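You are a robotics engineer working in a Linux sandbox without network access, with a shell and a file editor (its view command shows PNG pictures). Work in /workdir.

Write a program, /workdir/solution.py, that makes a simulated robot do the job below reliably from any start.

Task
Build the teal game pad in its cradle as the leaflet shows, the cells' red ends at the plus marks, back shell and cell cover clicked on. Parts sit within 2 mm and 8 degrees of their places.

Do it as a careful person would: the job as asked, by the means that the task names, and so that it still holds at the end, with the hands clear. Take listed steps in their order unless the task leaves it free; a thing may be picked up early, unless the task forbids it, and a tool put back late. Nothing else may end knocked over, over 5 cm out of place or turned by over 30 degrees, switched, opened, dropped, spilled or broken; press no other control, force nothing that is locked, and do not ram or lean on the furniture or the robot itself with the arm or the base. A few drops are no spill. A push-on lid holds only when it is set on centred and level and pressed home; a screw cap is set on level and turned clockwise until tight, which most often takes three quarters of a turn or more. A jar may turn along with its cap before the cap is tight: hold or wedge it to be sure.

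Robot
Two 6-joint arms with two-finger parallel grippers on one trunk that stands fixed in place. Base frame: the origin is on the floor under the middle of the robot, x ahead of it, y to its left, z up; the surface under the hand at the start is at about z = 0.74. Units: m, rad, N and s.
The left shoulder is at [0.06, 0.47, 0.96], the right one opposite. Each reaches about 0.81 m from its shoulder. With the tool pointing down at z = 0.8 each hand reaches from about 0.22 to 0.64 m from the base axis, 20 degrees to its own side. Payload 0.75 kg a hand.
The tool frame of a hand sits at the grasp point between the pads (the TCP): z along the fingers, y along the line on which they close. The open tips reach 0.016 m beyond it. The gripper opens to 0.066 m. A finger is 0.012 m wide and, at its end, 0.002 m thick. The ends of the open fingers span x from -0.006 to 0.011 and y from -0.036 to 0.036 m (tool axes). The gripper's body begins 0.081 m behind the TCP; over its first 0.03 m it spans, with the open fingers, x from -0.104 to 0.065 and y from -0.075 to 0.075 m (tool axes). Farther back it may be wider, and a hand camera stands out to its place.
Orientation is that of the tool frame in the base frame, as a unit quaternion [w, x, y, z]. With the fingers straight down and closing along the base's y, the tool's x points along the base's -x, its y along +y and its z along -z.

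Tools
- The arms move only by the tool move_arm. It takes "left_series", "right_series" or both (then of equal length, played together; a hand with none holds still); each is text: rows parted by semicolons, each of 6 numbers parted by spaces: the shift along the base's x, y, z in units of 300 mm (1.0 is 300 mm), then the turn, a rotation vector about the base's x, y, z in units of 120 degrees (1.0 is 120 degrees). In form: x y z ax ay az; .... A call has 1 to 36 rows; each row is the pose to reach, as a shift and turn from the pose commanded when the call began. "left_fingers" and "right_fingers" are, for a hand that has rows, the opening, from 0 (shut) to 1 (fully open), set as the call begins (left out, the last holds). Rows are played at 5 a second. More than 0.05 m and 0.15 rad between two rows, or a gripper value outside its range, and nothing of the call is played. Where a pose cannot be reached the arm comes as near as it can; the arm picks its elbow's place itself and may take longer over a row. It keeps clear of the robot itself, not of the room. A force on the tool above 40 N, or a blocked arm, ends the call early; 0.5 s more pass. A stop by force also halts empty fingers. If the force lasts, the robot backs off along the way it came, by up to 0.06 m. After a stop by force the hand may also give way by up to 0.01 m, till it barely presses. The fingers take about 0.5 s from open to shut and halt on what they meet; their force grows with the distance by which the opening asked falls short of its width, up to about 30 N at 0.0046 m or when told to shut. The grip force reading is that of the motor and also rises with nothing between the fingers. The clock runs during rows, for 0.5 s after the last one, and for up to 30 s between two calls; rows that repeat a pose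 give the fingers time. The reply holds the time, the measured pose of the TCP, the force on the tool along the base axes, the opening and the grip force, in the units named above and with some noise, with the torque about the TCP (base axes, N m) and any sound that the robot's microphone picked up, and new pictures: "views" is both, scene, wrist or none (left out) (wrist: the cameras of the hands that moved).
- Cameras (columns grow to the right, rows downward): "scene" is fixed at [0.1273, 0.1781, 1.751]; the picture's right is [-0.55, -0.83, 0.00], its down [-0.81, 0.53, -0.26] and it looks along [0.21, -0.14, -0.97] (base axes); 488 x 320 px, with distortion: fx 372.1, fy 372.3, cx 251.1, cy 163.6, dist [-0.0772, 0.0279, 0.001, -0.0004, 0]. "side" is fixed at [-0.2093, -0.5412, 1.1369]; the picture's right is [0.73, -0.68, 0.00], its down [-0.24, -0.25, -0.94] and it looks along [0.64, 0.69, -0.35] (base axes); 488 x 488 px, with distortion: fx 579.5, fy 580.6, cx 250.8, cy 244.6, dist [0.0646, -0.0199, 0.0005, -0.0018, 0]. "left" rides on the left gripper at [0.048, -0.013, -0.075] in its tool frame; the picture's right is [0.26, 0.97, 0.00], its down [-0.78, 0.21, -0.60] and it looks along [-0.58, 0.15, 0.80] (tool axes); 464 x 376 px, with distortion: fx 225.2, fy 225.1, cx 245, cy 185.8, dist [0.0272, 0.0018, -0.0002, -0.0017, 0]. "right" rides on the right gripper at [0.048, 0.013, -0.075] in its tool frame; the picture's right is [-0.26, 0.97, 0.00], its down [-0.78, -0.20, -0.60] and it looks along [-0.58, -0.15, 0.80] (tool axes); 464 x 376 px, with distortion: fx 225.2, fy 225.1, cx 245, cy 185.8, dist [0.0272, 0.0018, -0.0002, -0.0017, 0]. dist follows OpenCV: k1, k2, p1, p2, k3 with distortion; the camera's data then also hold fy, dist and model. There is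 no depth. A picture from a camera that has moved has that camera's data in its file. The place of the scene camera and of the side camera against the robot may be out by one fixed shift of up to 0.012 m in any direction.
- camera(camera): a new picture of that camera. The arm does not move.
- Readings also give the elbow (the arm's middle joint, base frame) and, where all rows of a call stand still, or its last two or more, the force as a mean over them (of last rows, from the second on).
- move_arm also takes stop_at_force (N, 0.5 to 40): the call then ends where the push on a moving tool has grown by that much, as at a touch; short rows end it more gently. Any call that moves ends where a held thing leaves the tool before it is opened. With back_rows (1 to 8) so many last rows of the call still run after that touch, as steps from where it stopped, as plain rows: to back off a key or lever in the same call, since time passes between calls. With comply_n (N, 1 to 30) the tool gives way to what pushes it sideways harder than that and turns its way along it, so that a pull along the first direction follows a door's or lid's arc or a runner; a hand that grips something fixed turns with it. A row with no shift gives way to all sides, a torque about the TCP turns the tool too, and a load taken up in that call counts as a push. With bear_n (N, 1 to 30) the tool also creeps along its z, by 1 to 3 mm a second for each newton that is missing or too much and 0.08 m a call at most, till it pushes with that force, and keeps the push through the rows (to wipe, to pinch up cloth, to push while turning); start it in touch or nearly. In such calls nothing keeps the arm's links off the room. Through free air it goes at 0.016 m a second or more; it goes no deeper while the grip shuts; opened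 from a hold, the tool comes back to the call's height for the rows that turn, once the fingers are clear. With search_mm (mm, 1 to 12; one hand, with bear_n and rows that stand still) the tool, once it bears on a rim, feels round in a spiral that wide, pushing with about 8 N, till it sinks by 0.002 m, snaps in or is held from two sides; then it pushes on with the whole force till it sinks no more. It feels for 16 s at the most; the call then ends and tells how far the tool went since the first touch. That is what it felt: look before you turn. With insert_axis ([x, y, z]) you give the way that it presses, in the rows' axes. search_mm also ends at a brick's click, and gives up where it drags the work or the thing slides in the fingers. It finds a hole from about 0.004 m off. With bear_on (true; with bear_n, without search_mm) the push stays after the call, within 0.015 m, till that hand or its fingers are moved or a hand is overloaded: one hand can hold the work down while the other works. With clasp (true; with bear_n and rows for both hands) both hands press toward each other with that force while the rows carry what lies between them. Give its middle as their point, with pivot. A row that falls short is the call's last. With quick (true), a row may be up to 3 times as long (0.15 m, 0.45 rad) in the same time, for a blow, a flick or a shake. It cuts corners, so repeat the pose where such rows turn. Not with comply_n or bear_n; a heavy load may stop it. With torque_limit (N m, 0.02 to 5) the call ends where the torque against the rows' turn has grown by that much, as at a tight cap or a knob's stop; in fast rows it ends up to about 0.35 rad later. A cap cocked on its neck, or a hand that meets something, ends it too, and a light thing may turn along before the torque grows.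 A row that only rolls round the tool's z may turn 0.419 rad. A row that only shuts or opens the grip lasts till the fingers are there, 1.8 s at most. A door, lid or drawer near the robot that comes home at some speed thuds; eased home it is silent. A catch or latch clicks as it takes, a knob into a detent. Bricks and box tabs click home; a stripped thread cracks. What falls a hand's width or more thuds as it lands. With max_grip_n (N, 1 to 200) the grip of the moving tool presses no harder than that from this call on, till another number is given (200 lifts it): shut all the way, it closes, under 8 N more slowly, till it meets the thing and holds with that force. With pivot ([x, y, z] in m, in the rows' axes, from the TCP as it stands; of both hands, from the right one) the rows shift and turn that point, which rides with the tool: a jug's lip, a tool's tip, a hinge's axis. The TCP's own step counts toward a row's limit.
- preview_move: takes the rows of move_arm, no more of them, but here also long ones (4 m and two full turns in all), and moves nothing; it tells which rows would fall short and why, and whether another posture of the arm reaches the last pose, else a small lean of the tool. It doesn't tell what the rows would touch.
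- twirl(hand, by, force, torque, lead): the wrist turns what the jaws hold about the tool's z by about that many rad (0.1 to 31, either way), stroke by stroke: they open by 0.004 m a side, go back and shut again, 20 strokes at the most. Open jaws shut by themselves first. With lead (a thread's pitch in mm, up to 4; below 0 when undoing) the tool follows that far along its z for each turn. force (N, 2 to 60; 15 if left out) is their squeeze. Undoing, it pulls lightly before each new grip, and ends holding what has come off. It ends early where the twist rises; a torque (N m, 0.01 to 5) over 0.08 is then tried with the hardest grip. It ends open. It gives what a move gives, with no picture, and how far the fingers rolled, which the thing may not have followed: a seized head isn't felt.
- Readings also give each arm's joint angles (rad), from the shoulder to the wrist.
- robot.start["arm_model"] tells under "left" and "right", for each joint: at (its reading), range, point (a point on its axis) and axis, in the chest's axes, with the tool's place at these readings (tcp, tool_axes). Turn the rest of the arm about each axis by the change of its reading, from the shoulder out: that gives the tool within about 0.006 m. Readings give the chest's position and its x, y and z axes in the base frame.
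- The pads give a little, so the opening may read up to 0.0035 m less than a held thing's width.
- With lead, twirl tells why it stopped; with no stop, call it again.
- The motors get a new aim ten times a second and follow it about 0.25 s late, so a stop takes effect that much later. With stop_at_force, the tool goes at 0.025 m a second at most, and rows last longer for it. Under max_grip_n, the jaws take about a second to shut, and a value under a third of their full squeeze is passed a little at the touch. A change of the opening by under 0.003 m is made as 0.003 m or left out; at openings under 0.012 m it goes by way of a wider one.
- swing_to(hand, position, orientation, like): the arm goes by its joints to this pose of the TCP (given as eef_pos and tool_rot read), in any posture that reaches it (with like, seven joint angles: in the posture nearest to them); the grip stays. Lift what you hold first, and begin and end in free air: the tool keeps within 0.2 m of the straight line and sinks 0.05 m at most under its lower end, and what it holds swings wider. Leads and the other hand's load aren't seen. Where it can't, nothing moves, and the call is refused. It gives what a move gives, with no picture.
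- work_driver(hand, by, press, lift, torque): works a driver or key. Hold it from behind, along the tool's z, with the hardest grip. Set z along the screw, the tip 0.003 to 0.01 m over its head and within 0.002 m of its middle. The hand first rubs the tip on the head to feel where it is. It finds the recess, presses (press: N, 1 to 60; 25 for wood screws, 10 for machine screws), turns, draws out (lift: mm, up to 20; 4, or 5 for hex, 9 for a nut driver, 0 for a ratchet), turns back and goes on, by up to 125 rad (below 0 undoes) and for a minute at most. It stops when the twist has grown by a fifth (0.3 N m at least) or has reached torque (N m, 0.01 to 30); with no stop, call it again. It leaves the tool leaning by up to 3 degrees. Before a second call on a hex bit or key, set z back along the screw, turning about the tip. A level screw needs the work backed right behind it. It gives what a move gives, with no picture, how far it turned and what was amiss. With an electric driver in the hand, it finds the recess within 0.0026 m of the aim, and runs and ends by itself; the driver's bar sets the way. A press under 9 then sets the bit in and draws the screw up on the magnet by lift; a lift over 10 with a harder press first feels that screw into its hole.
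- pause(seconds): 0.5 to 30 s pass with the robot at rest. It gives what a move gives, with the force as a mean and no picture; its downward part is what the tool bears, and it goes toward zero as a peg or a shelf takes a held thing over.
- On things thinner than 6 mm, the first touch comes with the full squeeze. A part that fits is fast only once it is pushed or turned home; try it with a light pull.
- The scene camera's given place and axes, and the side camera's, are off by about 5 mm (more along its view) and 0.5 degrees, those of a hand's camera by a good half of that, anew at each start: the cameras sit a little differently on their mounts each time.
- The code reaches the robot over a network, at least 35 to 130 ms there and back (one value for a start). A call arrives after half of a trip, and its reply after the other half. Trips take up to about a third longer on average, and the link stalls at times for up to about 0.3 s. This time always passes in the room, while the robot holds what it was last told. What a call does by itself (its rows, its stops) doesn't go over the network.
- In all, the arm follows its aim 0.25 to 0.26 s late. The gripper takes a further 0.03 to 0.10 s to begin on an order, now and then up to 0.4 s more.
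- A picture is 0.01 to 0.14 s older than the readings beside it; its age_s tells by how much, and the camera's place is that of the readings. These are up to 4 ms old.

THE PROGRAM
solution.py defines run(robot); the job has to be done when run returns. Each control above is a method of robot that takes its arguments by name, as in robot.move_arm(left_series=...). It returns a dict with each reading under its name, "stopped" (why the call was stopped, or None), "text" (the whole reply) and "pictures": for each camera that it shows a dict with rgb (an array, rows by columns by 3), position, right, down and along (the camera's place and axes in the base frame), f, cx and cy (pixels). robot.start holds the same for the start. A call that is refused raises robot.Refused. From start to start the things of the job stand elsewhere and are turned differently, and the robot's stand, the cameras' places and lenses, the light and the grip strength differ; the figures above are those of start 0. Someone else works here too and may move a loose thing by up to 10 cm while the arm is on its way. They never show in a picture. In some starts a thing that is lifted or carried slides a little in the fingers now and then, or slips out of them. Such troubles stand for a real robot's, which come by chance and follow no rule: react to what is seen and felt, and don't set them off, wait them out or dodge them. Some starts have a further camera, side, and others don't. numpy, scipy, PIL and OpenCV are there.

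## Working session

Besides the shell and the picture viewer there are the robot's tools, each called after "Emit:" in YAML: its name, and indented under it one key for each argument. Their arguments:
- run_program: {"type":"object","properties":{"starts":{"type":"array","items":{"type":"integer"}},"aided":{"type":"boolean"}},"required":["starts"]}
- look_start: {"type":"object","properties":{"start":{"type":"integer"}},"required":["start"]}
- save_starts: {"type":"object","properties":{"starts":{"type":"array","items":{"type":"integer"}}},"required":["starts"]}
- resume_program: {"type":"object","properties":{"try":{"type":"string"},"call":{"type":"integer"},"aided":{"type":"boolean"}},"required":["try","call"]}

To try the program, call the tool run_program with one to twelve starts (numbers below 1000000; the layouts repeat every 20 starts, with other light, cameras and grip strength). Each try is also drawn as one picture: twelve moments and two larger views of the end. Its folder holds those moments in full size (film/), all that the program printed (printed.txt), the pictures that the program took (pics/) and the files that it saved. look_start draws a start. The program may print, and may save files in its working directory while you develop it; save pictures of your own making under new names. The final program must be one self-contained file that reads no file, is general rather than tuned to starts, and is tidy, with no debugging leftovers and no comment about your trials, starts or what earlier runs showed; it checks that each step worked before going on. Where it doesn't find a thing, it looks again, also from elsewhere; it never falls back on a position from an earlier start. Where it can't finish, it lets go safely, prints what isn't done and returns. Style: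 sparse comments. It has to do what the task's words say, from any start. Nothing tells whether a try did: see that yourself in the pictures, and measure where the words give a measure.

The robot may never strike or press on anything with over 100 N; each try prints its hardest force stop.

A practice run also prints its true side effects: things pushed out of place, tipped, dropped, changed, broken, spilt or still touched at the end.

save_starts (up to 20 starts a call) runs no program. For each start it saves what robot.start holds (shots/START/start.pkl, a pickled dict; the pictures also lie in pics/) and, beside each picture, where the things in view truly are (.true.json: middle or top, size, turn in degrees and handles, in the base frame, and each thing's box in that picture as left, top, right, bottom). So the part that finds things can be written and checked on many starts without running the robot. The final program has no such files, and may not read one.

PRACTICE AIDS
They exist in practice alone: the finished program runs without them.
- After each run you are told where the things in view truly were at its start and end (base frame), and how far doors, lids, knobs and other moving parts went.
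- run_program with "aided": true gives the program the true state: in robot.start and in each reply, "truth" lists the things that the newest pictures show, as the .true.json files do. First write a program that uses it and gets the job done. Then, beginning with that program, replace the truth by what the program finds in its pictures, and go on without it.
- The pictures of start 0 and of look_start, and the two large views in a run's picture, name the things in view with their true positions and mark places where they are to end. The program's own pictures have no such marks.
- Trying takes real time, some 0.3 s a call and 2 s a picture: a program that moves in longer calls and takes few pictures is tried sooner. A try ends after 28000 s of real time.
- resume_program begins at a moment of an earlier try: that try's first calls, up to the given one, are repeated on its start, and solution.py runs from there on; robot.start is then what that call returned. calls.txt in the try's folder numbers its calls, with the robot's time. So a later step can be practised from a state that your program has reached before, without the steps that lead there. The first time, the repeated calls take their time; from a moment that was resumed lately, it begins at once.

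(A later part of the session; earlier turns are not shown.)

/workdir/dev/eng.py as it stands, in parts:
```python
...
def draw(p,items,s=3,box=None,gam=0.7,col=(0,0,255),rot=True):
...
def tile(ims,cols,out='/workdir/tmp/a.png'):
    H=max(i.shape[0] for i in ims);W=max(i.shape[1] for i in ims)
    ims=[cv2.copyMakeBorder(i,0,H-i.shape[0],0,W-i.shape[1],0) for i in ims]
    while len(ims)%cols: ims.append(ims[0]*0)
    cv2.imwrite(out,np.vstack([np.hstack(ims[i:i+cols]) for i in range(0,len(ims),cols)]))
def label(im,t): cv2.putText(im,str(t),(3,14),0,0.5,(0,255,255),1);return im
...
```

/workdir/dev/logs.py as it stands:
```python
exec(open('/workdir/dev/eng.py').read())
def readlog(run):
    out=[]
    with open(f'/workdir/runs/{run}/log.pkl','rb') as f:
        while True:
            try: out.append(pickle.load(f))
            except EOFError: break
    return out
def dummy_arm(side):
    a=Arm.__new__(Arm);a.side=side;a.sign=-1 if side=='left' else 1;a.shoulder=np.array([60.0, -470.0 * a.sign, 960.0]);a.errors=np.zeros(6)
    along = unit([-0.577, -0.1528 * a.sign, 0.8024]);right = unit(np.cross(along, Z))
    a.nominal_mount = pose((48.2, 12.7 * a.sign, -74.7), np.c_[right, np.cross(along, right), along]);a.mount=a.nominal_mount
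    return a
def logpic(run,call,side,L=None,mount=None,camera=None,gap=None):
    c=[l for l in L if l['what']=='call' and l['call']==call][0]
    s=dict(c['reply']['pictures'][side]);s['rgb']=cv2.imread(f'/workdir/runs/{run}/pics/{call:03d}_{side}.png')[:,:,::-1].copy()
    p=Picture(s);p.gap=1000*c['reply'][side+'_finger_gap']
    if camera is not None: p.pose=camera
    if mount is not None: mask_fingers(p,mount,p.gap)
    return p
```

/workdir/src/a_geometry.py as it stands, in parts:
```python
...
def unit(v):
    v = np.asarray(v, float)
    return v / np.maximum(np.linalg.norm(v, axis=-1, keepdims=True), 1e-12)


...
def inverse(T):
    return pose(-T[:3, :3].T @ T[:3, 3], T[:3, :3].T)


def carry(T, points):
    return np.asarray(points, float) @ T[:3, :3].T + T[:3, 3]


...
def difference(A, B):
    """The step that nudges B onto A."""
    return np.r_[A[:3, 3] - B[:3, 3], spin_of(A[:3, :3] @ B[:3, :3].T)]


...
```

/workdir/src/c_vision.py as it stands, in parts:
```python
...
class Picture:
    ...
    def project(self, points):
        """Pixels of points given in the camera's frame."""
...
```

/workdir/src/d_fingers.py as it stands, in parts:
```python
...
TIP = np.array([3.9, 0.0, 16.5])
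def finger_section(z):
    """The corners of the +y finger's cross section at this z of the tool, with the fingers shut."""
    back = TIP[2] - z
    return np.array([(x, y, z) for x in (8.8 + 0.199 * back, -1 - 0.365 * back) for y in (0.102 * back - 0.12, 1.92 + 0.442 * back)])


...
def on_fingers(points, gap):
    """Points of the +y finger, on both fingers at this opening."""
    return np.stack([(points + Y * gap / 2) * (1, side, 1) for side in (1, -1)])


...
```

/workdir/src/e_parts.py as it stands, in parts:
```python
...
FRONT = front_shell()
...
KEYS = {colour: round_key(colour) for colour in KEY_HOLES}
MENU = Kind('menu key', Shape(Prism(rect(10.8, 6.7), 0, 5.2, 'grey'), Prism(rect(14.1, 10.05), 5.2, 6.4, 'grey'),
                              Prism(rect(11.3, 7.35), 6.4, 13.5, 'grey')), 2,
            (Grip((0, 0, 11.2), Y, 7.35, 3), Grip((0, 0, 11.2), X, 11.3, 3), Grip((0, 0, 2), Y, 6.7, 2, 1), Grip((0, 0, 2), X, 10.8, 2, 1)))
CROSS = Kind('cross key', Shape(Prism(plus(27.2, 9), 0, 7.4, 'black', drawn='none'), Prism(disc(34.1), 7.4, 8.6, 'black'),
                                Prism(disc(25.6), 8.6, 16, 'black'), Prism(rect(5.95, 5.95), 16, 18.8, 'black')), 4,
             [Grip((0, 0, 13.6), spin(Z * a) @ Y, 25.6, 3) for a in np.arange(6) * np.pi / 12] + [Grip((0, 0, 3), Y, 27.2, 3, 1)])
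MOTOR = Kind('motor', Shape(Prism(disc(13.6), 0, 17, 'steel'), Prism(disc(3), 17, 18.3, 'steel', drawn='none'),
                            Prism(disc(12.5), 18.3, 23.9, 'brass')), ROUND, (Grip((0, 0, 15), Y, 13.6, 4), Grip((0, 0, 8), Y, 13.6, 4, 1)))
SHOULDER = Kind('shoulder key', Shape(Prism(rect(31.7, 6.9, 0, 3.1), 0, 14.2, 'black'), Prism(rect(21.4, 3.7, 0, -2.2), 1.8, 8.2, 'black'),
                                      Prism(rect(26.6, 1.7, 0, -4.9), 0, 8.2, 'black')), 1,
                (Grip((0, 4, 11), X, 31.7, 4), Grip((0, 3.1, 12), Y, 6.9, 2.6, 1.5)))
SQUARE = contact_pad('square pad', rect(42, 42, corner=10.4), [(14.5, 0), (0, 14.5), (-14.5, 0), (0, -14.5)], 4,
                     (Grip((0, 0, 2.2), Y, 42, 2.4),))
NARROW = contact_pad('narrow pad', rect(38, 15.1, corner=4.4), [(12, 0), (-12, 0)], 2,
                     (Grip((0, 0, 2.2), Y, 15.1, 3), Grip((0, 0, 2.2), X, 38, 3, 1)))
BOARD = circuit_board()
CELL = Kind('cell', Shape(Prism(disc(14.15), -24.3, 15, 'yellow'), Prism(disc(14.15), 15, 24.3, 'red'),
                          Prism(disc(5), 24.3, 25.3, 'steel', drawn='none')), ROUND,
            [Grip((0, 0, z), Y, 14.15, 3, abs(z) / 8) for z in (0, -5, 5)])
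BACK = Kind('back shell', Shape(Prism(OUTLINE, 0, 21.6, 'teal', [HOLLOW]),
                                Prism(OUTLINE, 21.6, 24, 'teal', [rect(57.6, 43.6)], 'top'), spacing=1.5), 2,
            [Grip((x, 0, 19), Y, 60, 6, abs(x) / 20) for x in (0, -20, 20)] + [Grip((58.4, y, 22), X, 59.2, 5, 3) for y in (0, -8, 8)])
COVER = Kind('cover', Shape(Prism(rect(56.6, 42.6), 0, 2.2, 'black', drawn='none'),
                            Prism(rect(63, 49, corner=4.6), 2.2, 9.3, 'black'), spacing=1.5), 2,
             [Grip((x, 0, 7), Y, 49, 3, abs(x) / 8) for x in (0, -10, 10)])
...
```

```bash
cd /workdir && cat > dev/t25.py <<'E'
exec(open('/workdir/dev/logs.py').read())
K={k.name:k for k in [*KEYS.values(),MENU,CROSS,MOTOR,SHOULDER,SQUARE,NARROW,BOARD,CELL,BACK,COVER,FRONT]}
for run,lo,hi in (('010_start20',31,60),('010_start26',55,88),('010_start28',32,57)):
    L=readlog(run);calls={l['call']:l for l in L if l['what']=='call'};print(run);base=None
    for c in range(lo,hi):
        S=[l for l in L if l['what']=='sight' and l['call']==c]
        b=[l for l in S if l['why']=='base']
        for l in S:
            if l['why'] in('pick','held','check'):
                m=carry(l['pose'],K[l['kind']].shape.middle);w=l['kind'].split()[0]
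                t=[t for t in calls[c]['reply'].get('truth',[]) if w in t['name']]
                if not t: continue
                t=min(t,key=lambda t:np.linalg.norm(np.array(t['centre'])*1000-m));tc=np.array(t['centre'])*1000
                ray=unit(m-l['camera'][:3,3])
                print(c,l['why'],w,'true',tc,'tilt',t['tilt'],'est-true',(m-tc).round(1),'floor',b[0]['pose'][2,3].round(1) if b else '','ray',ray.round(2),calls[c]['reply'][l['side']+'_force'][2])
E
python3 dev/t25.py | sed 's/  */ /g'
```

```text
010_start20
32 pick pink true [491. -60. 747.] tilt 0 est-true [-1.3 -2.8 1. ] floor ray [ 0. -0.14 -0.99] 1.5
33 pick pink true [491. -60. 747.] tilt 0 est-true [-1.3 -3. 1.7] floor ray [-0.02 -0.12 -0.99] 1.6
34 pick pink true [491. -60. 747.] tilt 0 est-true [-1.6 -2.8 1.5] floor ray [-0.02 -0.14 -0.99] 1.1
36 held pink true [493. -59. 747.] tilt 0 est-true [-3.9 -2. 20.2] floor ray [-0.02 -0.14 -0.99] -3.9
38 pick orange true [489. -9. 747.] tilt 0 est-true [ 1.8 -1.8 0.3] floor ray [-0.13 -0.05 -0.99] 1.4
39 pick orange true [489. -9. 747.] tilt 0 est-true [ 1.7 -2. 0.9] floor ray [-0.16 -0.02 -0.99] 2.7
40 pick orange true [489. -9. 747.] tilt 0 est-true [ 1.5 -2. 0.8] floor ray [-0.19 -0.05 -0.98] 1.5
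42 held orange true [490. -3. 770.] tilt 1 est-true [-0.6 -5.4 -0.1] floor ray [-0.19 -0.03 -0.98] -2.7
43 held orange true [443. 189. 785.] tilt 1 est-true [-4.9 -2. -0. ] floor 752.9 ray [ 0.14 0.13 -0.98] 1.7
44 held orange true [439. 182. 770.] tilt 1 est-true [-5.1 -2.1 -0.1] floor 753.0 ray [ 0.15 0.13 -0.98] 2.0
45 held orange true [441. 185. 763.] tilt 0 est-true [-5.6 -1.5 0.6] floor 752.7 ray [ 0.15 0.14 -0.98] 1.2
46 held orange true [441. 185. 763.] tilt 0 est-true [-5.6 -1.4 -0.2] floor 752.4 ray [ 0.16 0.14 -0.98] 1.2
47 held orange true [440. 184. 763.] tilt 0 est-true [-6. -1.6 -0.1] floor 752.8 ray [ 0.15 0.14 -0.98] 3.7
48 held orange true [441. 183. 762.] tilt 0 est-true [-5.8 -1.9 0.4] floor 752.5 ray [ 0.15 0.14 -0.98] 13.6
49 held orange true [441. 183. 762.] tilt 0 est-true [-5.2 -2.3 -2.2] floor 752.6 ray [ 0.14 0.14 -0.98] 15.1
51 held orange true [439. 184. 765.] tilt 1 est-true [-5.7 -1.4 -2.2] floor 752.6 ray [ 0.13 0.15 -0.98] -2.1
52 held orange true [439. 184. 763.] tilt 0 est-true [-5.2 -1.6 -2.4] floor 752.6 ray [ 0.13 0.14 -0.98] -1.8
53 held orange true [442. 183. 762.] tilt 0 est-true [-5. -1.6 -2.4] floor 752.5 ray [ 0.15 0.14 -0.98] 8.3
55 held orange true [439. 184. 765.] tilt 1 est-true [-5.2 -2.3 -3. ] floor 752.6 ray [ 0.14 0.14 -0.98] 1.9
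56 held orange true [441. 184. 762.] tilt 0 est-true [-5.4 -2.2 -2.5] floor 752.4 ray [ 0.14 0.14 -0.98] 9.2
58 held orange true [440. 185. 763.] tilt 0 est-true [-5.9 -2.4 -2.5] floor 752.5 ray [ 0.14 0.14 -0.98] -0.3
59 held orange true [441. 184. 762.] tilt 0 est-true [-5.4 -2.7 -2.7] floor 752.4 ray [ 0.14 0.13 -0.98] 9.4
010_start26
55 check orange true [389. 37. 756.] tilt 0 est-true [6.1 0.6 0.4] floor 754.2 ray [-0.2 0.03 -0.98] -2.7
57 pick purple true [450. 78. 747.] tilt 0 est-true [ 1.4 -2.4 0.8] floor ray [-0.28 -0.22 -0.94] 2.0
58 pick purple true [450. 78. 747.] tilt 0 est-true [ 2.1 -1.8 1.4] floor ray [-0.33 -0.22 -0.92] 1.9
59 pick purple true [450. 78. 747.] tilt 0 est-true [ 2.4 -1.6 2.1] floor ray [-0.37 -0.25 -0.9 ] 2.2
63 held purple true [450. 75. 773.] tilt 1 est-true [1.3 1.2 0.6] floor ray [-0.37 -0.25 -0.89] -2.1
64 held purple true [378. 24. 782.] tilt 0 est-true [ 2.9 -0.8 1.7] floor 754.9 ray [ 0. -0.45 -0.89] 2.3
65 held purple true [378. 23. 764.] tilt 0 est-true [ 2.9 -0.3 2.1] floor 754.6 ray [ 0.01 -0.45 -0.89] 0.7
66 held purple true [378. 22. 763.] tilt 0 est-true [ 2.1 -1.1 1.9] floor 754.7 ray [ 0.01 -0.45 -0.89] 1.1
67 held purple true [379. 22. 762.] tilt 0 est-true [ 2.5 -0.6 2.2] floor 754.7 ray [ 0.01 -0.45 -0.89] 2.9
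68 held purple true [379. 22. 762.] tilt 0 est-true [ 2.6 -0.8 2.2] floor 754.7 ray [ 0.01 -0.45 -0.89] 5.3
69 held purple true [380. 21. 762.] tilt 0 est-true [ 2.4 -1.1 2.2] floor 754.8 ray [ 0.01 -0.46 -0.89] 12.3
70 held purple true [381. 19. 762.] tilt 0 est-true [ 2.8 -0.6 1.1] floor 754.6 ray [ 0.02 -0.47 -0.88] 15.7
72 held purple true [378. 21. 763.] tilt 1 est-true [ 2.7 -0.6 0.5] floor 754.6 ray [ 0.01 -0.46 -0.89] 0.2
73 held purple true [378. 23. 762.] tilt 1 est-true [ 2.2 -0.7 1.4] floor 754.7 ray [ 0.01 -0.45 -0.89] 0.9
74 held purple true [380. 21. 763.] tilt 1 est-true [ 2.4 -0.8 1.1] floor 754.7 ray [ 0.02 -0.45 -0.89] 1.3
75 held purple true [379. 20. 762.] tilt 0 est-true [ 3. -0.9 0.3] floor 754.8 ray [ 0.02 -0.46 -0.89] 10.9
77 held purple true [378. 23. 762.] tilt 1 est-true [ 2.6 -0.8 0.2] floor 754.7 ray [ 0.01 -0.45 -0.89] -2.3
78 held purple true [379. 21. 766.] tilt 0 est-true [ 2.8 -1.1 -0.6] floor 754.8 ray [ 0.01 -0.45 -0.89] -1.5
79 held purple true [378. 22. 763.] tilt 0 est-true [ 1.9 -1.2 -0. ] floor 755.0 ray [ 0.01 -0.46 -0.89] -2.8
80 held purple true [381. 19. 762.] tilt 0 est-true [ 2.5 -0.9 0.2] floor 754.7 ray [ 0.02 -0.46 -0.89] 7.3
82 held purple true [378. 23. 764.] tilt 1 est-true [ 2.9 -0.9 -0.7] floor 754.8 ray [ 0.01 -0.45 -0.89] -1.7
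83 held purple true [380. 21. 766.] tilt 0 est-true [ 2.2 -2. -0.5] floor 754.8 ray [ 0.02 -0.46 -0.89] -1.1
84 held purple true [375. 24. 763.] tilt 1 est-true [ 2.5 -1.3 -0.3] floor 755.0 ray [ 0.01 -0.45 -0.89] 0.3
85 held purple true [376. 23. 757.] tilt 1 est-true [ 3.4 -1.8 -0.7] floor 754.5 ray [ 0.01 -0.45 -0.9 ] 10.2
87 check purple true [376. 23. 756.] tilt 0 est-true [ 5.2 -2.1 0.5] floor 754.8 ray [ 0.01 -0.36 -0.93] -3.0
010_start28
33 pick pink true [ 382. -192. 747.] tilt 0 est-true [ 3. -6.2 -0.2] floor ray [ 0.19 -0.16 -0.97] 1.7
34 pick pink true [ 382. -192. 747.] tilt 0 est-true [ 2.6 -6.3 -0.2] floor ray [ 0.18 -0.16 -0.97] 1.8
35 pick pink true [ 382. -192. 747.] tilt 0 est-true [ 2.6 -6.3 -0.6] floor ray [ 0.19 -0.18 -0.96] 1.4
38 held pink true [ 383. -192. 773.] tilt 0 est-true [ 2.4 -6. -1.3] floor ray [ 0.21 -0.17 -0.96] -3.4
39 held pink true [423. 0. 784.] tilt 1 est-true [ 7.2 -2.6 -0.5] floor 753.8 ray [-0.12 -0.25 -0.96] 2.0
40 held pink true [428. 4. 771.] tilt 0 est-true [ 7.8 -3.1 -0.9] floor 753.7 ray [-0.12 -0.24 -0.96] 1.1
41 held pink true [423. 2. 763.] tilt 1 est-true [ 7.7 -2.8 -0.5] floor 753.7 ray [-0.13 -0.25 -0.96] 0.8
42 held pink true [426. 3. 764.] tilt 1 est-true [ 7.5 -2.9 -1. ] floor 753.8 ray [-0.12 -0.25 -0.96] 0.5
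43 held pink true [424. 2. 761.] tilt 2 est-true [ 7.7 -3.4 -0.7] floor 753.8 ray [-0.13 -0.25 -0.96] -0.9
44 held pink true [425. 2. 757.] tilt 2 est-true [ 7.3 -3.8 -1.1] floor 753.8 ray [-0.12 -0.25 -0.96] 4.1
46 check pink true [424. 2. 756.] tilt 0 est-true [ 8.2 -2.6 -0.1] floor 753.5 ray [-0.1 -0.18 -0.98] -1.7
47 pick orange true [ 396. -388. 747.] tilt 0 est-true [ 0.2 -6.3 -0.4] floor ray [ 0.21 -0.08 -0.98] 2.6
48 pick orange true [ 396. -388. 747.] tilt 0 est-true [ 0.3 -6.5 -1.1] floor ray [ 0.22 -0.07 -0.97] 1.5
49 pick orange true [ 396. -388. 747.] tilt 0 est-true [ 0.3 -6.5 -1.4] floor ray [ 0.25 -0.08 -0.96] 1.8
51 held orange true [ 397. -388. 773.] tilt 0 est-true [-0.4 -6.4 -2.4] floor ray [ 0.26 -0.07 -0.96] -3.2
52 held orange true [435. -9. 782.] tilt 0 est-true [ 9.7 -5.3 -1.7] floor 753.6 ray [-0.24 0.12 -0.96] 1.6
53 held orange true [440. -12. 771.] tilt 1 est-true [10.3 -5.2 -1.7] floor 753.6 ray [-0.24 0.13 -0.96] 0.9
54 held orange true [439. -13. 764.] tilt 1 est-true [ 9.8 -4.8 -1.8] floor 753.7 ray [-0.24 0.13 -0.96] 0.8
55 held orange true [440. -12. 757.] tilt 1 est-true [ 9.5 -5.5 -1.5] floor 753.6 ray [-0.24 0.13 -0.96] 7.8
```

```bash
cd /workdir && cat > dev/show.py <<'E'
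exec(open('/workdir/dev/logs.py').read())
K={k.name:k for k in [*KEYS.values(),MENU,CROSS,MOTOR,SHOULDER,SQUARE,NARROW,BOARD,CELL,BACK,COVER,FRONT]}
def show(run,cs,s=3,half=(70,60),cols=4,full=False,plain=False):
    L=readlog(run);ims=[]
    for c in cs:
        S=[l for l in L if l['what']=='sight' and l['call']==c]
        call=[l for l in L if l['what']=='call' and l['call']==c][0]
        side=S[0]['side'] if S else next(iter(call['reply']['pictures']))
        mount=S[0]['mount'] if S else [l for l in L if l['what']=='sight' and l['side']==side][0]['mount']
        p=logpic(run,c,side,L,mount,S[0]['camera'] if S else None)
        items=[(K[l['kind']].shape,inverse(p.pose)@l['pose']) for l in S]
        tip=p.project(carry(inverse(mount),TIP))
        f=np.vstack([np.linspace(a,b,8) for a,b in zip(finger_section(16.5),np.roll(finger_section(16.5),2,0))])
        items.append(p.project(carry(inverse(mount),on_fingers(f,p.gap).reshape(-1,3))))
        box=None if full else np.r_[tip-half,tip+half]-[0,15,0,15]
        ims.append(label(draw(p,[] if plain else items,s,box),f'{c} '+' '.join(f"{l['why']}:{l['support']:.2f}" for l in S)))
    tile(ims,cols)
if __name__=='__main__':
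    a=sys.argv;o=eval('dict('+(a[3] if len(a)>3 else '')+')');show(a[1],eval(a[2]),**o)
E
python3 dev/show.py 010_start20 "[33,34,36,39,40,42,47,48]" "s=3,half=(60,55)"
```

```text
[ WARN:0@0.415] global loadsave.cpp:275 findDecoder imread_('/workdir/runs/010_start20/pics/033_left.png'): can't open/read file: check file path/integrity
Traceback (most recent call last):
  File "/workdir/dev/show.py", line 19, in <module>
    a=sys.argv;o=eval('dict('+(a[3] if len(a)>3 else '')+')');show(a[1],eval(a[2]),**o)
                                                              ~~~~^^^^^^^^^^^^^^^^^^^^^
  File "/workdir/dev/show.py", line 10, in show
    p=logpic(run,c,side,L,mount,S[0]['camera'] if S else None)
  File "<string>", line 16, in logpic
TypeError: 'NoneType' object is not subscriptable
```

```bash
cd /workdir && ls runs/010_start20/ runs/010_start20/pics | head -60 | tr '\n' ' '; head -40 runs/010_start20/calls.txt | cut -c1-100 | tail -12; du -sh runs; df -h . | tail -1
```

```text
runs/010_start20/: calls.txt film film.png log.pkl pics printed.txt solution.py trace.txt  runs/010_start20/pics: 000_left.json 000_left.png 000_right.json 000_right.png 000_scene.json 000_scene.png 000_side.json 000_side.png 003_left.json 003_left.png 005_left.json 005_left.png 006_left.json 006_left.png 007_left.json 007_left.png 009_left.json 009_left.png 010_left.json 010_left.png 011_left.json 011_left.png 013_left.json 013_left.png 017_left.json 017_left.png 018_left.json 018_left.png 020_left.json 020_left.png 021_left.json 021_left.png 025_right.json 025_right.png 026_right.json 026_right.png 027_right.json 027_right.png 029_right.json 029_right.png 030_right.json 030_right.png 034_right.json 034_right.png 035_right.json 035_right.png 037_right.json 037_right.png 041_right.json 29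 109.0 s move_arm
30 113.4 s move_arm
31 118.4 s move_arm
32 126.5 s move_arm
33 128.0 s move_arm
34 129.2 s move_arm
35 131.7 s move_arm
36 133.3 s move_arm
37 134.7 s move_arm
38 137.3 s move_arm
39 139.0 s move_arm
40 140.4 s move_arm
871M	runs
/dev/vda        252G  2.5G   79G   3% /
```

```bash
cd /workdir && python3 - <<'E'
s=open('dev/logs.py').read()
s=s.replace("""s['rgb']=cv2.imread(f'/workdir/runs/{run}/pics/{call:03d}_{side}.png')[:,:,::-1].copy()""","""n=sum(1 for l in L if l['what']=='call' and l['call']<=call and side in (l['reply'].get('pictures') or {}))
    files=sorted(glob.glob(f'/workdir/runs/{run}/pics/*_{side}.png'),key=lambda f:int(f.split('/')[-1].split('_')[0]))
    if not files[0].split('/')[-1].startswith('000'): n-=1
    s['rgb']=cv2.imread(files[n])[:,:,::-1].copy()""")
open('dev/logs.py','w').write(s)
E
python3 dev/show.py 010_start20 "[33,34,36,39,40,42,47,48]" "s=3,half=(60,55)"
```

```text
(no output)
```

View /workdir/tmp/a.png

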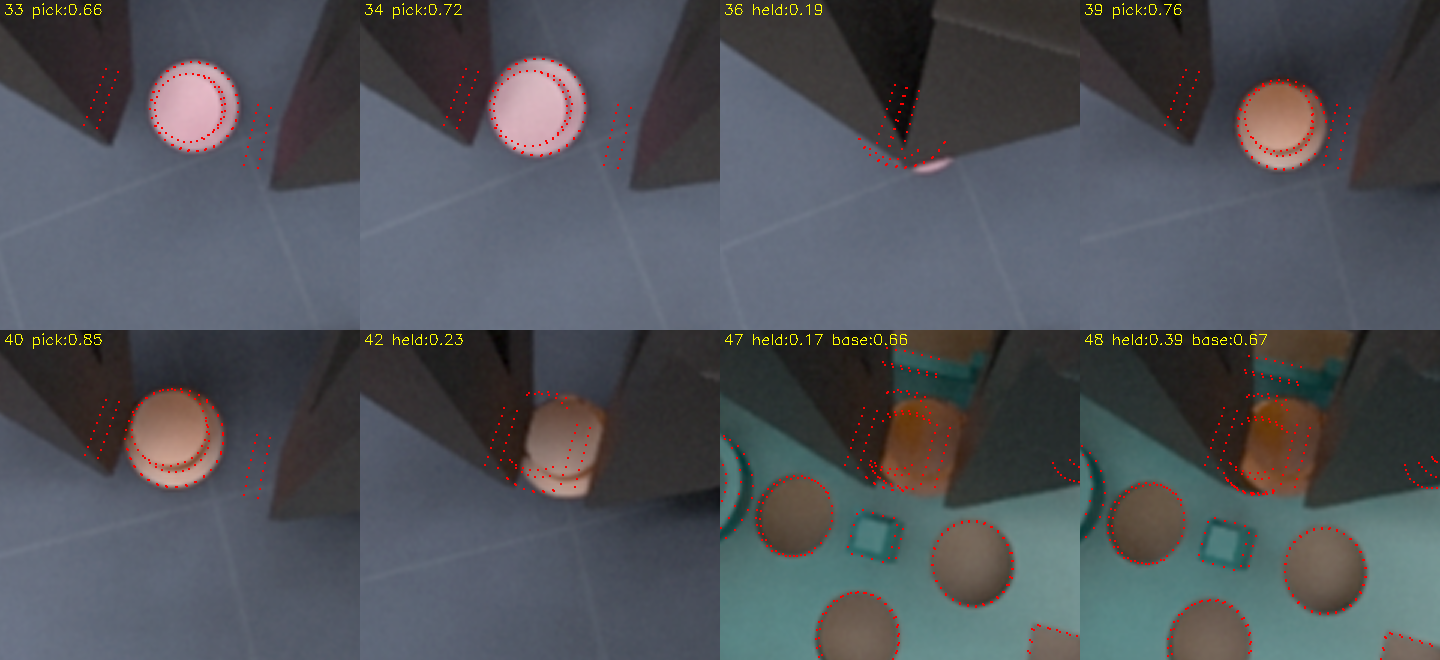

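```bash
cd /workdir && cat > dev/t26.py <<'E'
exec(open('/workdir/dev/logs.py').read())
ims=[]
for s in (20,26,28,29):
    run=f'010_start{s}';L=readlog(run)
    for side in('left','right'):
        m=[l['mount'] for l in L if l['what']=='sight' and l['side']==side]
        if not m: continue
        m=m[0];a=dummy_arm(side);print(s,side,difference(m,a.nominal_mount)*[1,1,1,57,57,57])
        cs=[l['call'] for l in L if l['what']=='call' and side in (l['reply'].get('pictures') or {})]
        P=[logpic(run,c,side,L) for c in cs[:6]];p=P[0];p.rgb=np.percentile([q.rgb for q in P],65,axis=0).astype(np.uint8)
        near_in, near_out, far_in, _ = finger_section(16.5);base=finger_section(-38)
        pts=np.vstack([np.linspace(a_,b,n) for a_,b,n in[(near_out, base[1], 26), (near_in, far_in, 6), (far_in, base[2], 28)]])
        ims.append(label(draw(p,[p.project(carry(inverse(m),on_fingers(pts,66).reshape(-1,3)))],1.5,(0,130,464,376)),f'{s} {side}'))
tile(ims,2)
E
python3 dev/t26.py
```

```text
20 left [-0.  0.  0.  0.  0.  0.]
26 left [-0.  0.  0.  0.  0.  0.]
26 right [-0. -0.  0.  0.  0.  0.]
28 right [-0. -0.  0.  0.  0.  0.]
29 left [-0.  0.  0.  0.  0.  0.]
29 right [-0. -0.  0.  0.  0.  0.]
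```

```bash
cd /workdir && for s in 20 26 29 28; do echo == $s; grep -v "held\|see\|shell \|miss" runs/010_start$s/trace.txt | sed 's/  */ /g' | awk '/base/{b=$0;next} /ERR/{split(b,x,"[][]");split(x[3],z," ");split(x[4],y," ");if(y[1]^2+y[2]^2+y[3]^2>2.2 || z[2]<0.5)print $0, "| base", z[2],y[1],y[2],y[3],y[4],y[5],y[6];next} /STEP|stopped|LOST|DONE/{print}' | cut -c1-140 | awk -F'[][]' '$2>86' | head -22; done
```

```text
== 20
[89] ERR [ 0.86 1.61 1.55 0.18 -0.03 0.49] [-3.9 3.8 12.7] | base 0.42 -0.46 -0.26 0.8 -0.26 0.19 -0.44
[91] ERR [ 0.6 0.19 5.38 -0.07 -0.12 0.2 ] [ 3.4 -2.7 -2.4] | base 0.31 0.5 0.26 0.16 -0.05 0.02 -0.92
[92] ERR [ 0.77 -1.37 3.32 0.2 -0.02 -0.25] [-0.5 0.1 -1.8] | base 0.32 0.28 -0.09 -0.13 0.13 -0.02 -1.2
[93] ERR [ 0.74 -0.49 5.19 -0.02 -0.02 0.17] [-2.6 1.3 0. ] | base 0.32 0.37 0.05 0.06 -0.02 -0.03 -1.02
[94] ERR [ 1.36 1.06 1.74 0.27 -0.38 0.11] [-2.6 1.9 15. ] | base 0.29 0.59 0.13 -0.11 0.01 -0.03 -0.96
[96] ERR [ 0.8 -0.4 3.28 -0.26 0.11 -0.27] [ 4. -2.7 -1.7] | base 0.31 0.53 0.05 -0.14 -0.01 -0.01 -1.
[97] ERR [-0.94 -1.02 2.94 -0.26 0.1 -0. ] [ 3.9 -4.6 -2.8] | base 0.32 0.46 0.12 -0.37 -0.02 -0.01 -0.99
[98] ERR [-0.31 -1.21 3.64 0.27 0.21 0. ] [ 2.8 -1.8 -3.1] | base 0.32 0.27 -0.02 0.12 0. -0.03 -1.18
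[99] ERR [-4.3 10.04 1.69 1.98 -1.05 0.11] [-6.5 4.8 4.9] | base 0.29 0.5 -0.19 2.3 -0.17 0.02 -1.12
[101] DONE purple key 0.52 [-4.37 12.37 1.7 0.87 -0.34 0.11]
[101] STEP white key left 4.61 17.2
[110] STEP menu key left 2.51 6.73
[116] ERR [-25.86 -42.89 -15.63 -10.41 6.08 11.09] [-6.5 6.5 24.2] | base 0.25 0.59 -0.12 1.31 -0.01 -0. -1.36
[117] stopped stopped in row 15 (left hand): the force on the tool passed its limit at 44 N (the readings are from after the stop); the comm
[117] ERR [ -7.96 -32.45 -8.47 -5.94 3.24 0.71] [ 1.4 -0.2 3. ] | base 0.18 -0.84 -1.12 0.88 0.02 -0. 0.17
[118] stopped stopped in row 21 (left hand): the force on the tool passed its limit at 48 N (the readings are from after the stop); the comm
[118] ERR [ -7.99 -32.39 -8.54 -5.89 2.98 0.32] [-2.6 2. 8.9] | base 0.16 -0.93 -0.67 0.75 0.01 0.03 -1.47
[120] stopped stopped in row 22 (left hand): the force on the tool passed its limit at 42 N (the readings are from after the stop); the comm
== 26
[87] DONE purple key 0.6 [-0.14 0.01 0.53 -0.95 0.59 -0.13]
[87] STEP white key right 1.55 12.56
[95] LOST
[95] STEP menu key left inf 0.53
[95] STEP menu key right 0.99 5.61
[103] ERR [ 3.94 1.44 28.56 0.05 0.29 0.33] [1.1 2. 3.2] | base 0.66 -1.04 4.6 -0.55 0.12 0.04 0.05
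[107] ERR [2.21 0.68 4.63 0.02 0.03 0.09] [0.7 1.5 1.2] | base 0.53 -0.33 1.82 2.47 0.09 -0.18 -0.04
[108] ERR [ 2.24 0.17 2.37 -0.26 -0.21 0.02] [ -9.3 -16.8 9.9] | base 0.33 -0.1 0.72 -1.13 -0.13 0.05 -0.2
[109] ERR [ 2. 0.47 2.66 -0.28 -0.35 0.1 ] [-14.4 -24.2 17.6] | base 0.3 -0.06 0.68 -0.76 -0.08 0.04 -0.17
[111] ERR [ 2. 0.81 4.66 -0.36 -0.54 -0.03] [-0.3 -2.9 -2.1] | base 0.29 -0.16 0.63 0.28 -0.07 0.03 -0.19
[112] ERR [ 2.12 2.82 5.53 -0.04 -0.41 -0.11] [-2.2 -8.3 -2.2] | base 0.26 0.09 0.26 0.56 -0.06 0.05 0.14
[113] ERR [ 1.94 3.67 5.86 0.11 -0.13 -0.2 ] [ -0.8 -10. 1.6] | base 0.28 0.12 0.84 0.65 -0.15 0.09 0.05
[114] ERR [ 2.08 3.87 3.35 0.09 -0.16 -0.25] [-10.5 -26.2 13.5] | base 0.27 0.01 -0.78 -0.58 -0.05 -0.04 -0.34
[116] ERR [ 1.43 3.92 5.39 -0.09 -0.24 -0.48] [ -0.5 -11.5 -1. ] | base 0.24 0.12 0.74 0.42 -0.13 0.03 0.
[117] ERR [ 1.3 3.74 4.96 0.05 -0.05 -0.14] [ 5.5 -4.9 -1.3] | base 0.25 -0.36 -0.36 0.2 -0.22 0.06 -0.39
[118] ERR [ 0.91 3.64 6.44 0.17 -0.2 -0.19] [ -1.1 -13.2 -2.2] | base 0.24 0.01 0.18 0.22 0.07 0.01 0.09
[119] ERR [-0.54 3.1 3.43 0.28 0.25 -0.12] [ 1.5 -13.9 20.4] | base 0.28 -0.43 -0.21 -0.84 -0.12 0.01 -0.53
[121] ERR [-0.88 2.11 6.43 0.16 -0.08 -0.11] [ 5.6 -3.6 -0.6] | base 0.26 -0.15 0.13 -0.13 0.02 0.02 0.3
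[122] ERR [-0.87 1.85 6.53 0.15 -0.08 -0.05] [ 6.4 -4.5 -1.7] | base 0.29 -0.78 1.48 1.45 -0.17 0.05 -0.83
[123] ERR [-0.93 1.59 6.62 0.11 -0.05 -0.08] [ 5.2 -5.2 -1. ] | base 0.26 -0.5 -0.07 0.27 -0.01 0.02 0.09
[124] ERR [-0.73 1.48 3.77 0.07 0.28 0.24] [ -1.5 -17. 14.2] | base 0.28 -0.69 -0.12 -0.53 -0.11 0.07 -0.49
[126] ERR [-1.04 0.29 4.24 -0.05 0.27 -0.15] [ 4.2 -4.2 -1. ] | base 0.29 -0.85 0.08 -0.86 -0.07 0.09 -0.42
== 29
[91] ERR [ 5.41 -4.13 27.55 -0.14 0.58 0.12] [1.7 1.5 1.1] | base 0.7 2.95 4.28 0.66 -0.47 -0.11 0.1
[98] DONE cross key 0.75 [-0.08 -0.59 -3.81 0.15 0.2 -0.35]
[98] STEP motor left 0.13 5.73
[107] ERR [-7.1 4.71 31.17 -0.04 0.35 0.28] [ 0.1 -0.5 1.1] | base 0.66 -3.53 -3.8 -0.79 0.1 -0.09 -0.08
[112] ERR [ 7.81 4.8 7.57 0.69 -0.52 0.43] [-3.5 2.8 13.4] | base 0.42 0.22 0.03 -0.48 -0.06 -0.04 -0.18
[113] ERR [ 7.05 3.81 3.44 1.21 -1.46 -0.19] [ 1.7 -4.2 11.4] | base 0.34 -0.16 -0.45 -0.93 0.17 -0.01 -0.61
[115] ERR [23.66 10.71 13.11 0.7 -0.54 -0.04] [ 0.4 -0.4 1.1] | base 0.37 -0.16 -0.51 -1.16 0.08 0. -0.13
[116] ERR [ 4.27 5.52 9.81 0.13 -0.3 -0.08] [ 5.3 -4.1 -0.7] | base 0.24 0.19 -0.32 1.51 0.02 -0.04 0.98
[117] ERR [4. 5.81 9.55 0.16 0.07 0.07] [-3.3 4.4 7.3] | base 0.24 -0.02 -0.52 -0.61 0.07 -0.03 0.42
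[118] ERR [ 4.35 6.41 4.85 0.52 -0.08 0.05] [-0.6 2.8 14.7] | base 0.24 0.26 -1.39 -0.16 0.03 0. 0.36
[120] ERR [ 5.12 4.55 7.27 -0.01 -0.23 0.11] [ 1.4 -0.9 -2. ] | base 0.23 -0.61 -0.44 0.03 0.02 -0. 0.07
[121] ERR [ 3.48 6.24 7.83 0.25 -0.16 0.07] [ 0.2 -1.9 -2.8] | base 0.25 -1.13 0.71 0.42 0.17 0.02 -0.42
[122] ERR [ 2.76 4.99 9.26 -0. 0.3 -0.14] [ 0.3 0.4 -1.1] | base 0.25 0.02 -0.83 0.09 -0.03 -0.03 0.59
[123] ERR [2.62 3.79 2.16 0.15 0.14 0.2 ] [-3.2 2.3 14.6] | base 0.22 -0.9 -0.76 0.16 0.1 -0.02 -0.35
[125] ERR [ 5.28 6.51 7.94 0.1 -0.01 0.03] [-1.3 0.5 -1.9] | base 0.24 -1.17 0.29 1.22 0.04 -0.03 -0.34
[126] ERR [ 0.69 1.21 3.31 -0.44 0.26 -0.2 ] [ 5. -4.7 -2.2] | base 0.22 -1.19 -0.02 1.63 0. -0.02 -0.31
[127] ERR [ 4.32 4.07 7.83 -0.4 0.05 0.33] [-1.1 0.7 -2.7] | base 0.23 -0.05 -0.47 1.01 -0.03 -0.06 0.75
[128] ERR [ 1.85 4.01 1.7 -0.24 0. -0.2 ] [-6. 3.7 13.8] | base 0.25 -0.81 0.3 2.06 -0.03 0. -0.31
[130] ERR [ 5.48 5.44 9.23 0.09 -0.15 -0.26] [ 4.4 -3.5 -1.6] | base 0.22 -0.88 -0.46 0.18 0.12 0.01 -0.1
[131] ERR [ 2.32 4.83 6.23 0.3 -0.1 0.05] [ 2.5 -2.6 0.2] | base 0.24 -0.58 -0.26 0.96 0.02 -0.02 0.03
[132] ERR [ 2.77 4.83 7.21 -0.12 -0.01 0.2 ] [-3.7 3.7 0.8] | base 0.24 0.04 -1.17 -0.27 0.04 -0.01 0.41
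[133] ERR [ 1.76 5.61 1.26 -0.38 -0.17 -1.02] [ 3.6 -3.9 3.1] | base 0.23 -0.22 -0. 0.56 0.08 0.03 0.22
== 28
[92] ERR [-3.99 1.33 27.25 -0.35 0.2 0.06] [1. 0.9 0.8] | base 0.7 -2.29 -2.92 0.27 -0.01 -0.19 0.01
[95] ERR [-0.6 -0.08 1.22 0.48 0.26 0.2 ] [-4. -5.2 2. ] | base 0.66 0.91 1.07 0.53 0.03 -0.02 -0.04
[97] DONE menu key 0.74 [-0.26 0.25 0.18 -0.82 0.25 0.61]
[97] STEP menu key right 1.85 6.46
[104] ERR [ 9.67 -5.03 10.04 -1.23 -1.42 2.17] [1.5 1. 2.3] | base 0.62 -2.21 4.2 1.15 -0.24 0.2 -0.1
[105] ERR [ 1.97 -1.03 6.36 0.07 0.2 -0.09] [-4. -5.3 2.1] | base 0.58 0.5 1.31 2.75 -0.14 0.13 0.1
[106] ERR [ 1.9 1.28 -0.67 -0.06 -0.49 -0.04] [-5.5 -8.2 2.8] | base 0.31 0.6 -0.46 -0.88 0.07 0.01 0.25
[107] ERR [ 1.74 1.39 -0.41 -0.02 -0.54 -0.1 ] [ -4.1 -10.1 -2. ] | base 0.31 0.58 -0.26 -0.51 -0.07 0.03 0.2
[108] ERR [ 1.74 1.64 -0.46 0.08 -0.44 -0.14] [ 4.9 -1.5 -2.4] | base 0.31 0.32 -0.39 -0.5 0.01 0.05 0.16
[109] ERR [ 1.86 2.04 -1.08 0.16 -0.21 0.06] [ -8.4 -18.5 11.5] | base 0.32 0.63 -0.49 -0.74 -0.01 -0. 0.18
[111] DONE menu key 0.0 [ 0.67 1.34 -0.52 0.1 -0.17 0.04]
[111] STEP cross key left inf 2.63
[111] STEP motor left inf 2.63
[111] STEP motor left inf 2.63
[111] STEP shoulder key left inf 2.63
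[111] STEP shoulder key left inf 2.63
[111] STEP square pad left inf 2.63
[111] STEP square pad left inf 2.63
[111] STEP narrow pad left inf 2.63
```

```bash
cd /workdir && python3 dev/show.py 010_start28 "[104,105,106,111]" "s=1,full=True,cols=4" && cp tmp/a.png tmp/b1.png && python3 dev/show.py 010_start26 "[106,107,108,109]" "s=1,full=True,cols=4" && cp tmp/a.png tmp/b2.png && python3 dev/show.py 010_start29 "[110,111,112,113]" "s=1,full=True,cols=4" && python3 -c "
import cv2,numpy as np
cv2.imwrite('tmp/a.png',np.vstack([cv2.imread(f) for f in('tmp/b1.png','tmp/b2.png','tmp/a.png')]))"
```

```text
(no output)
```

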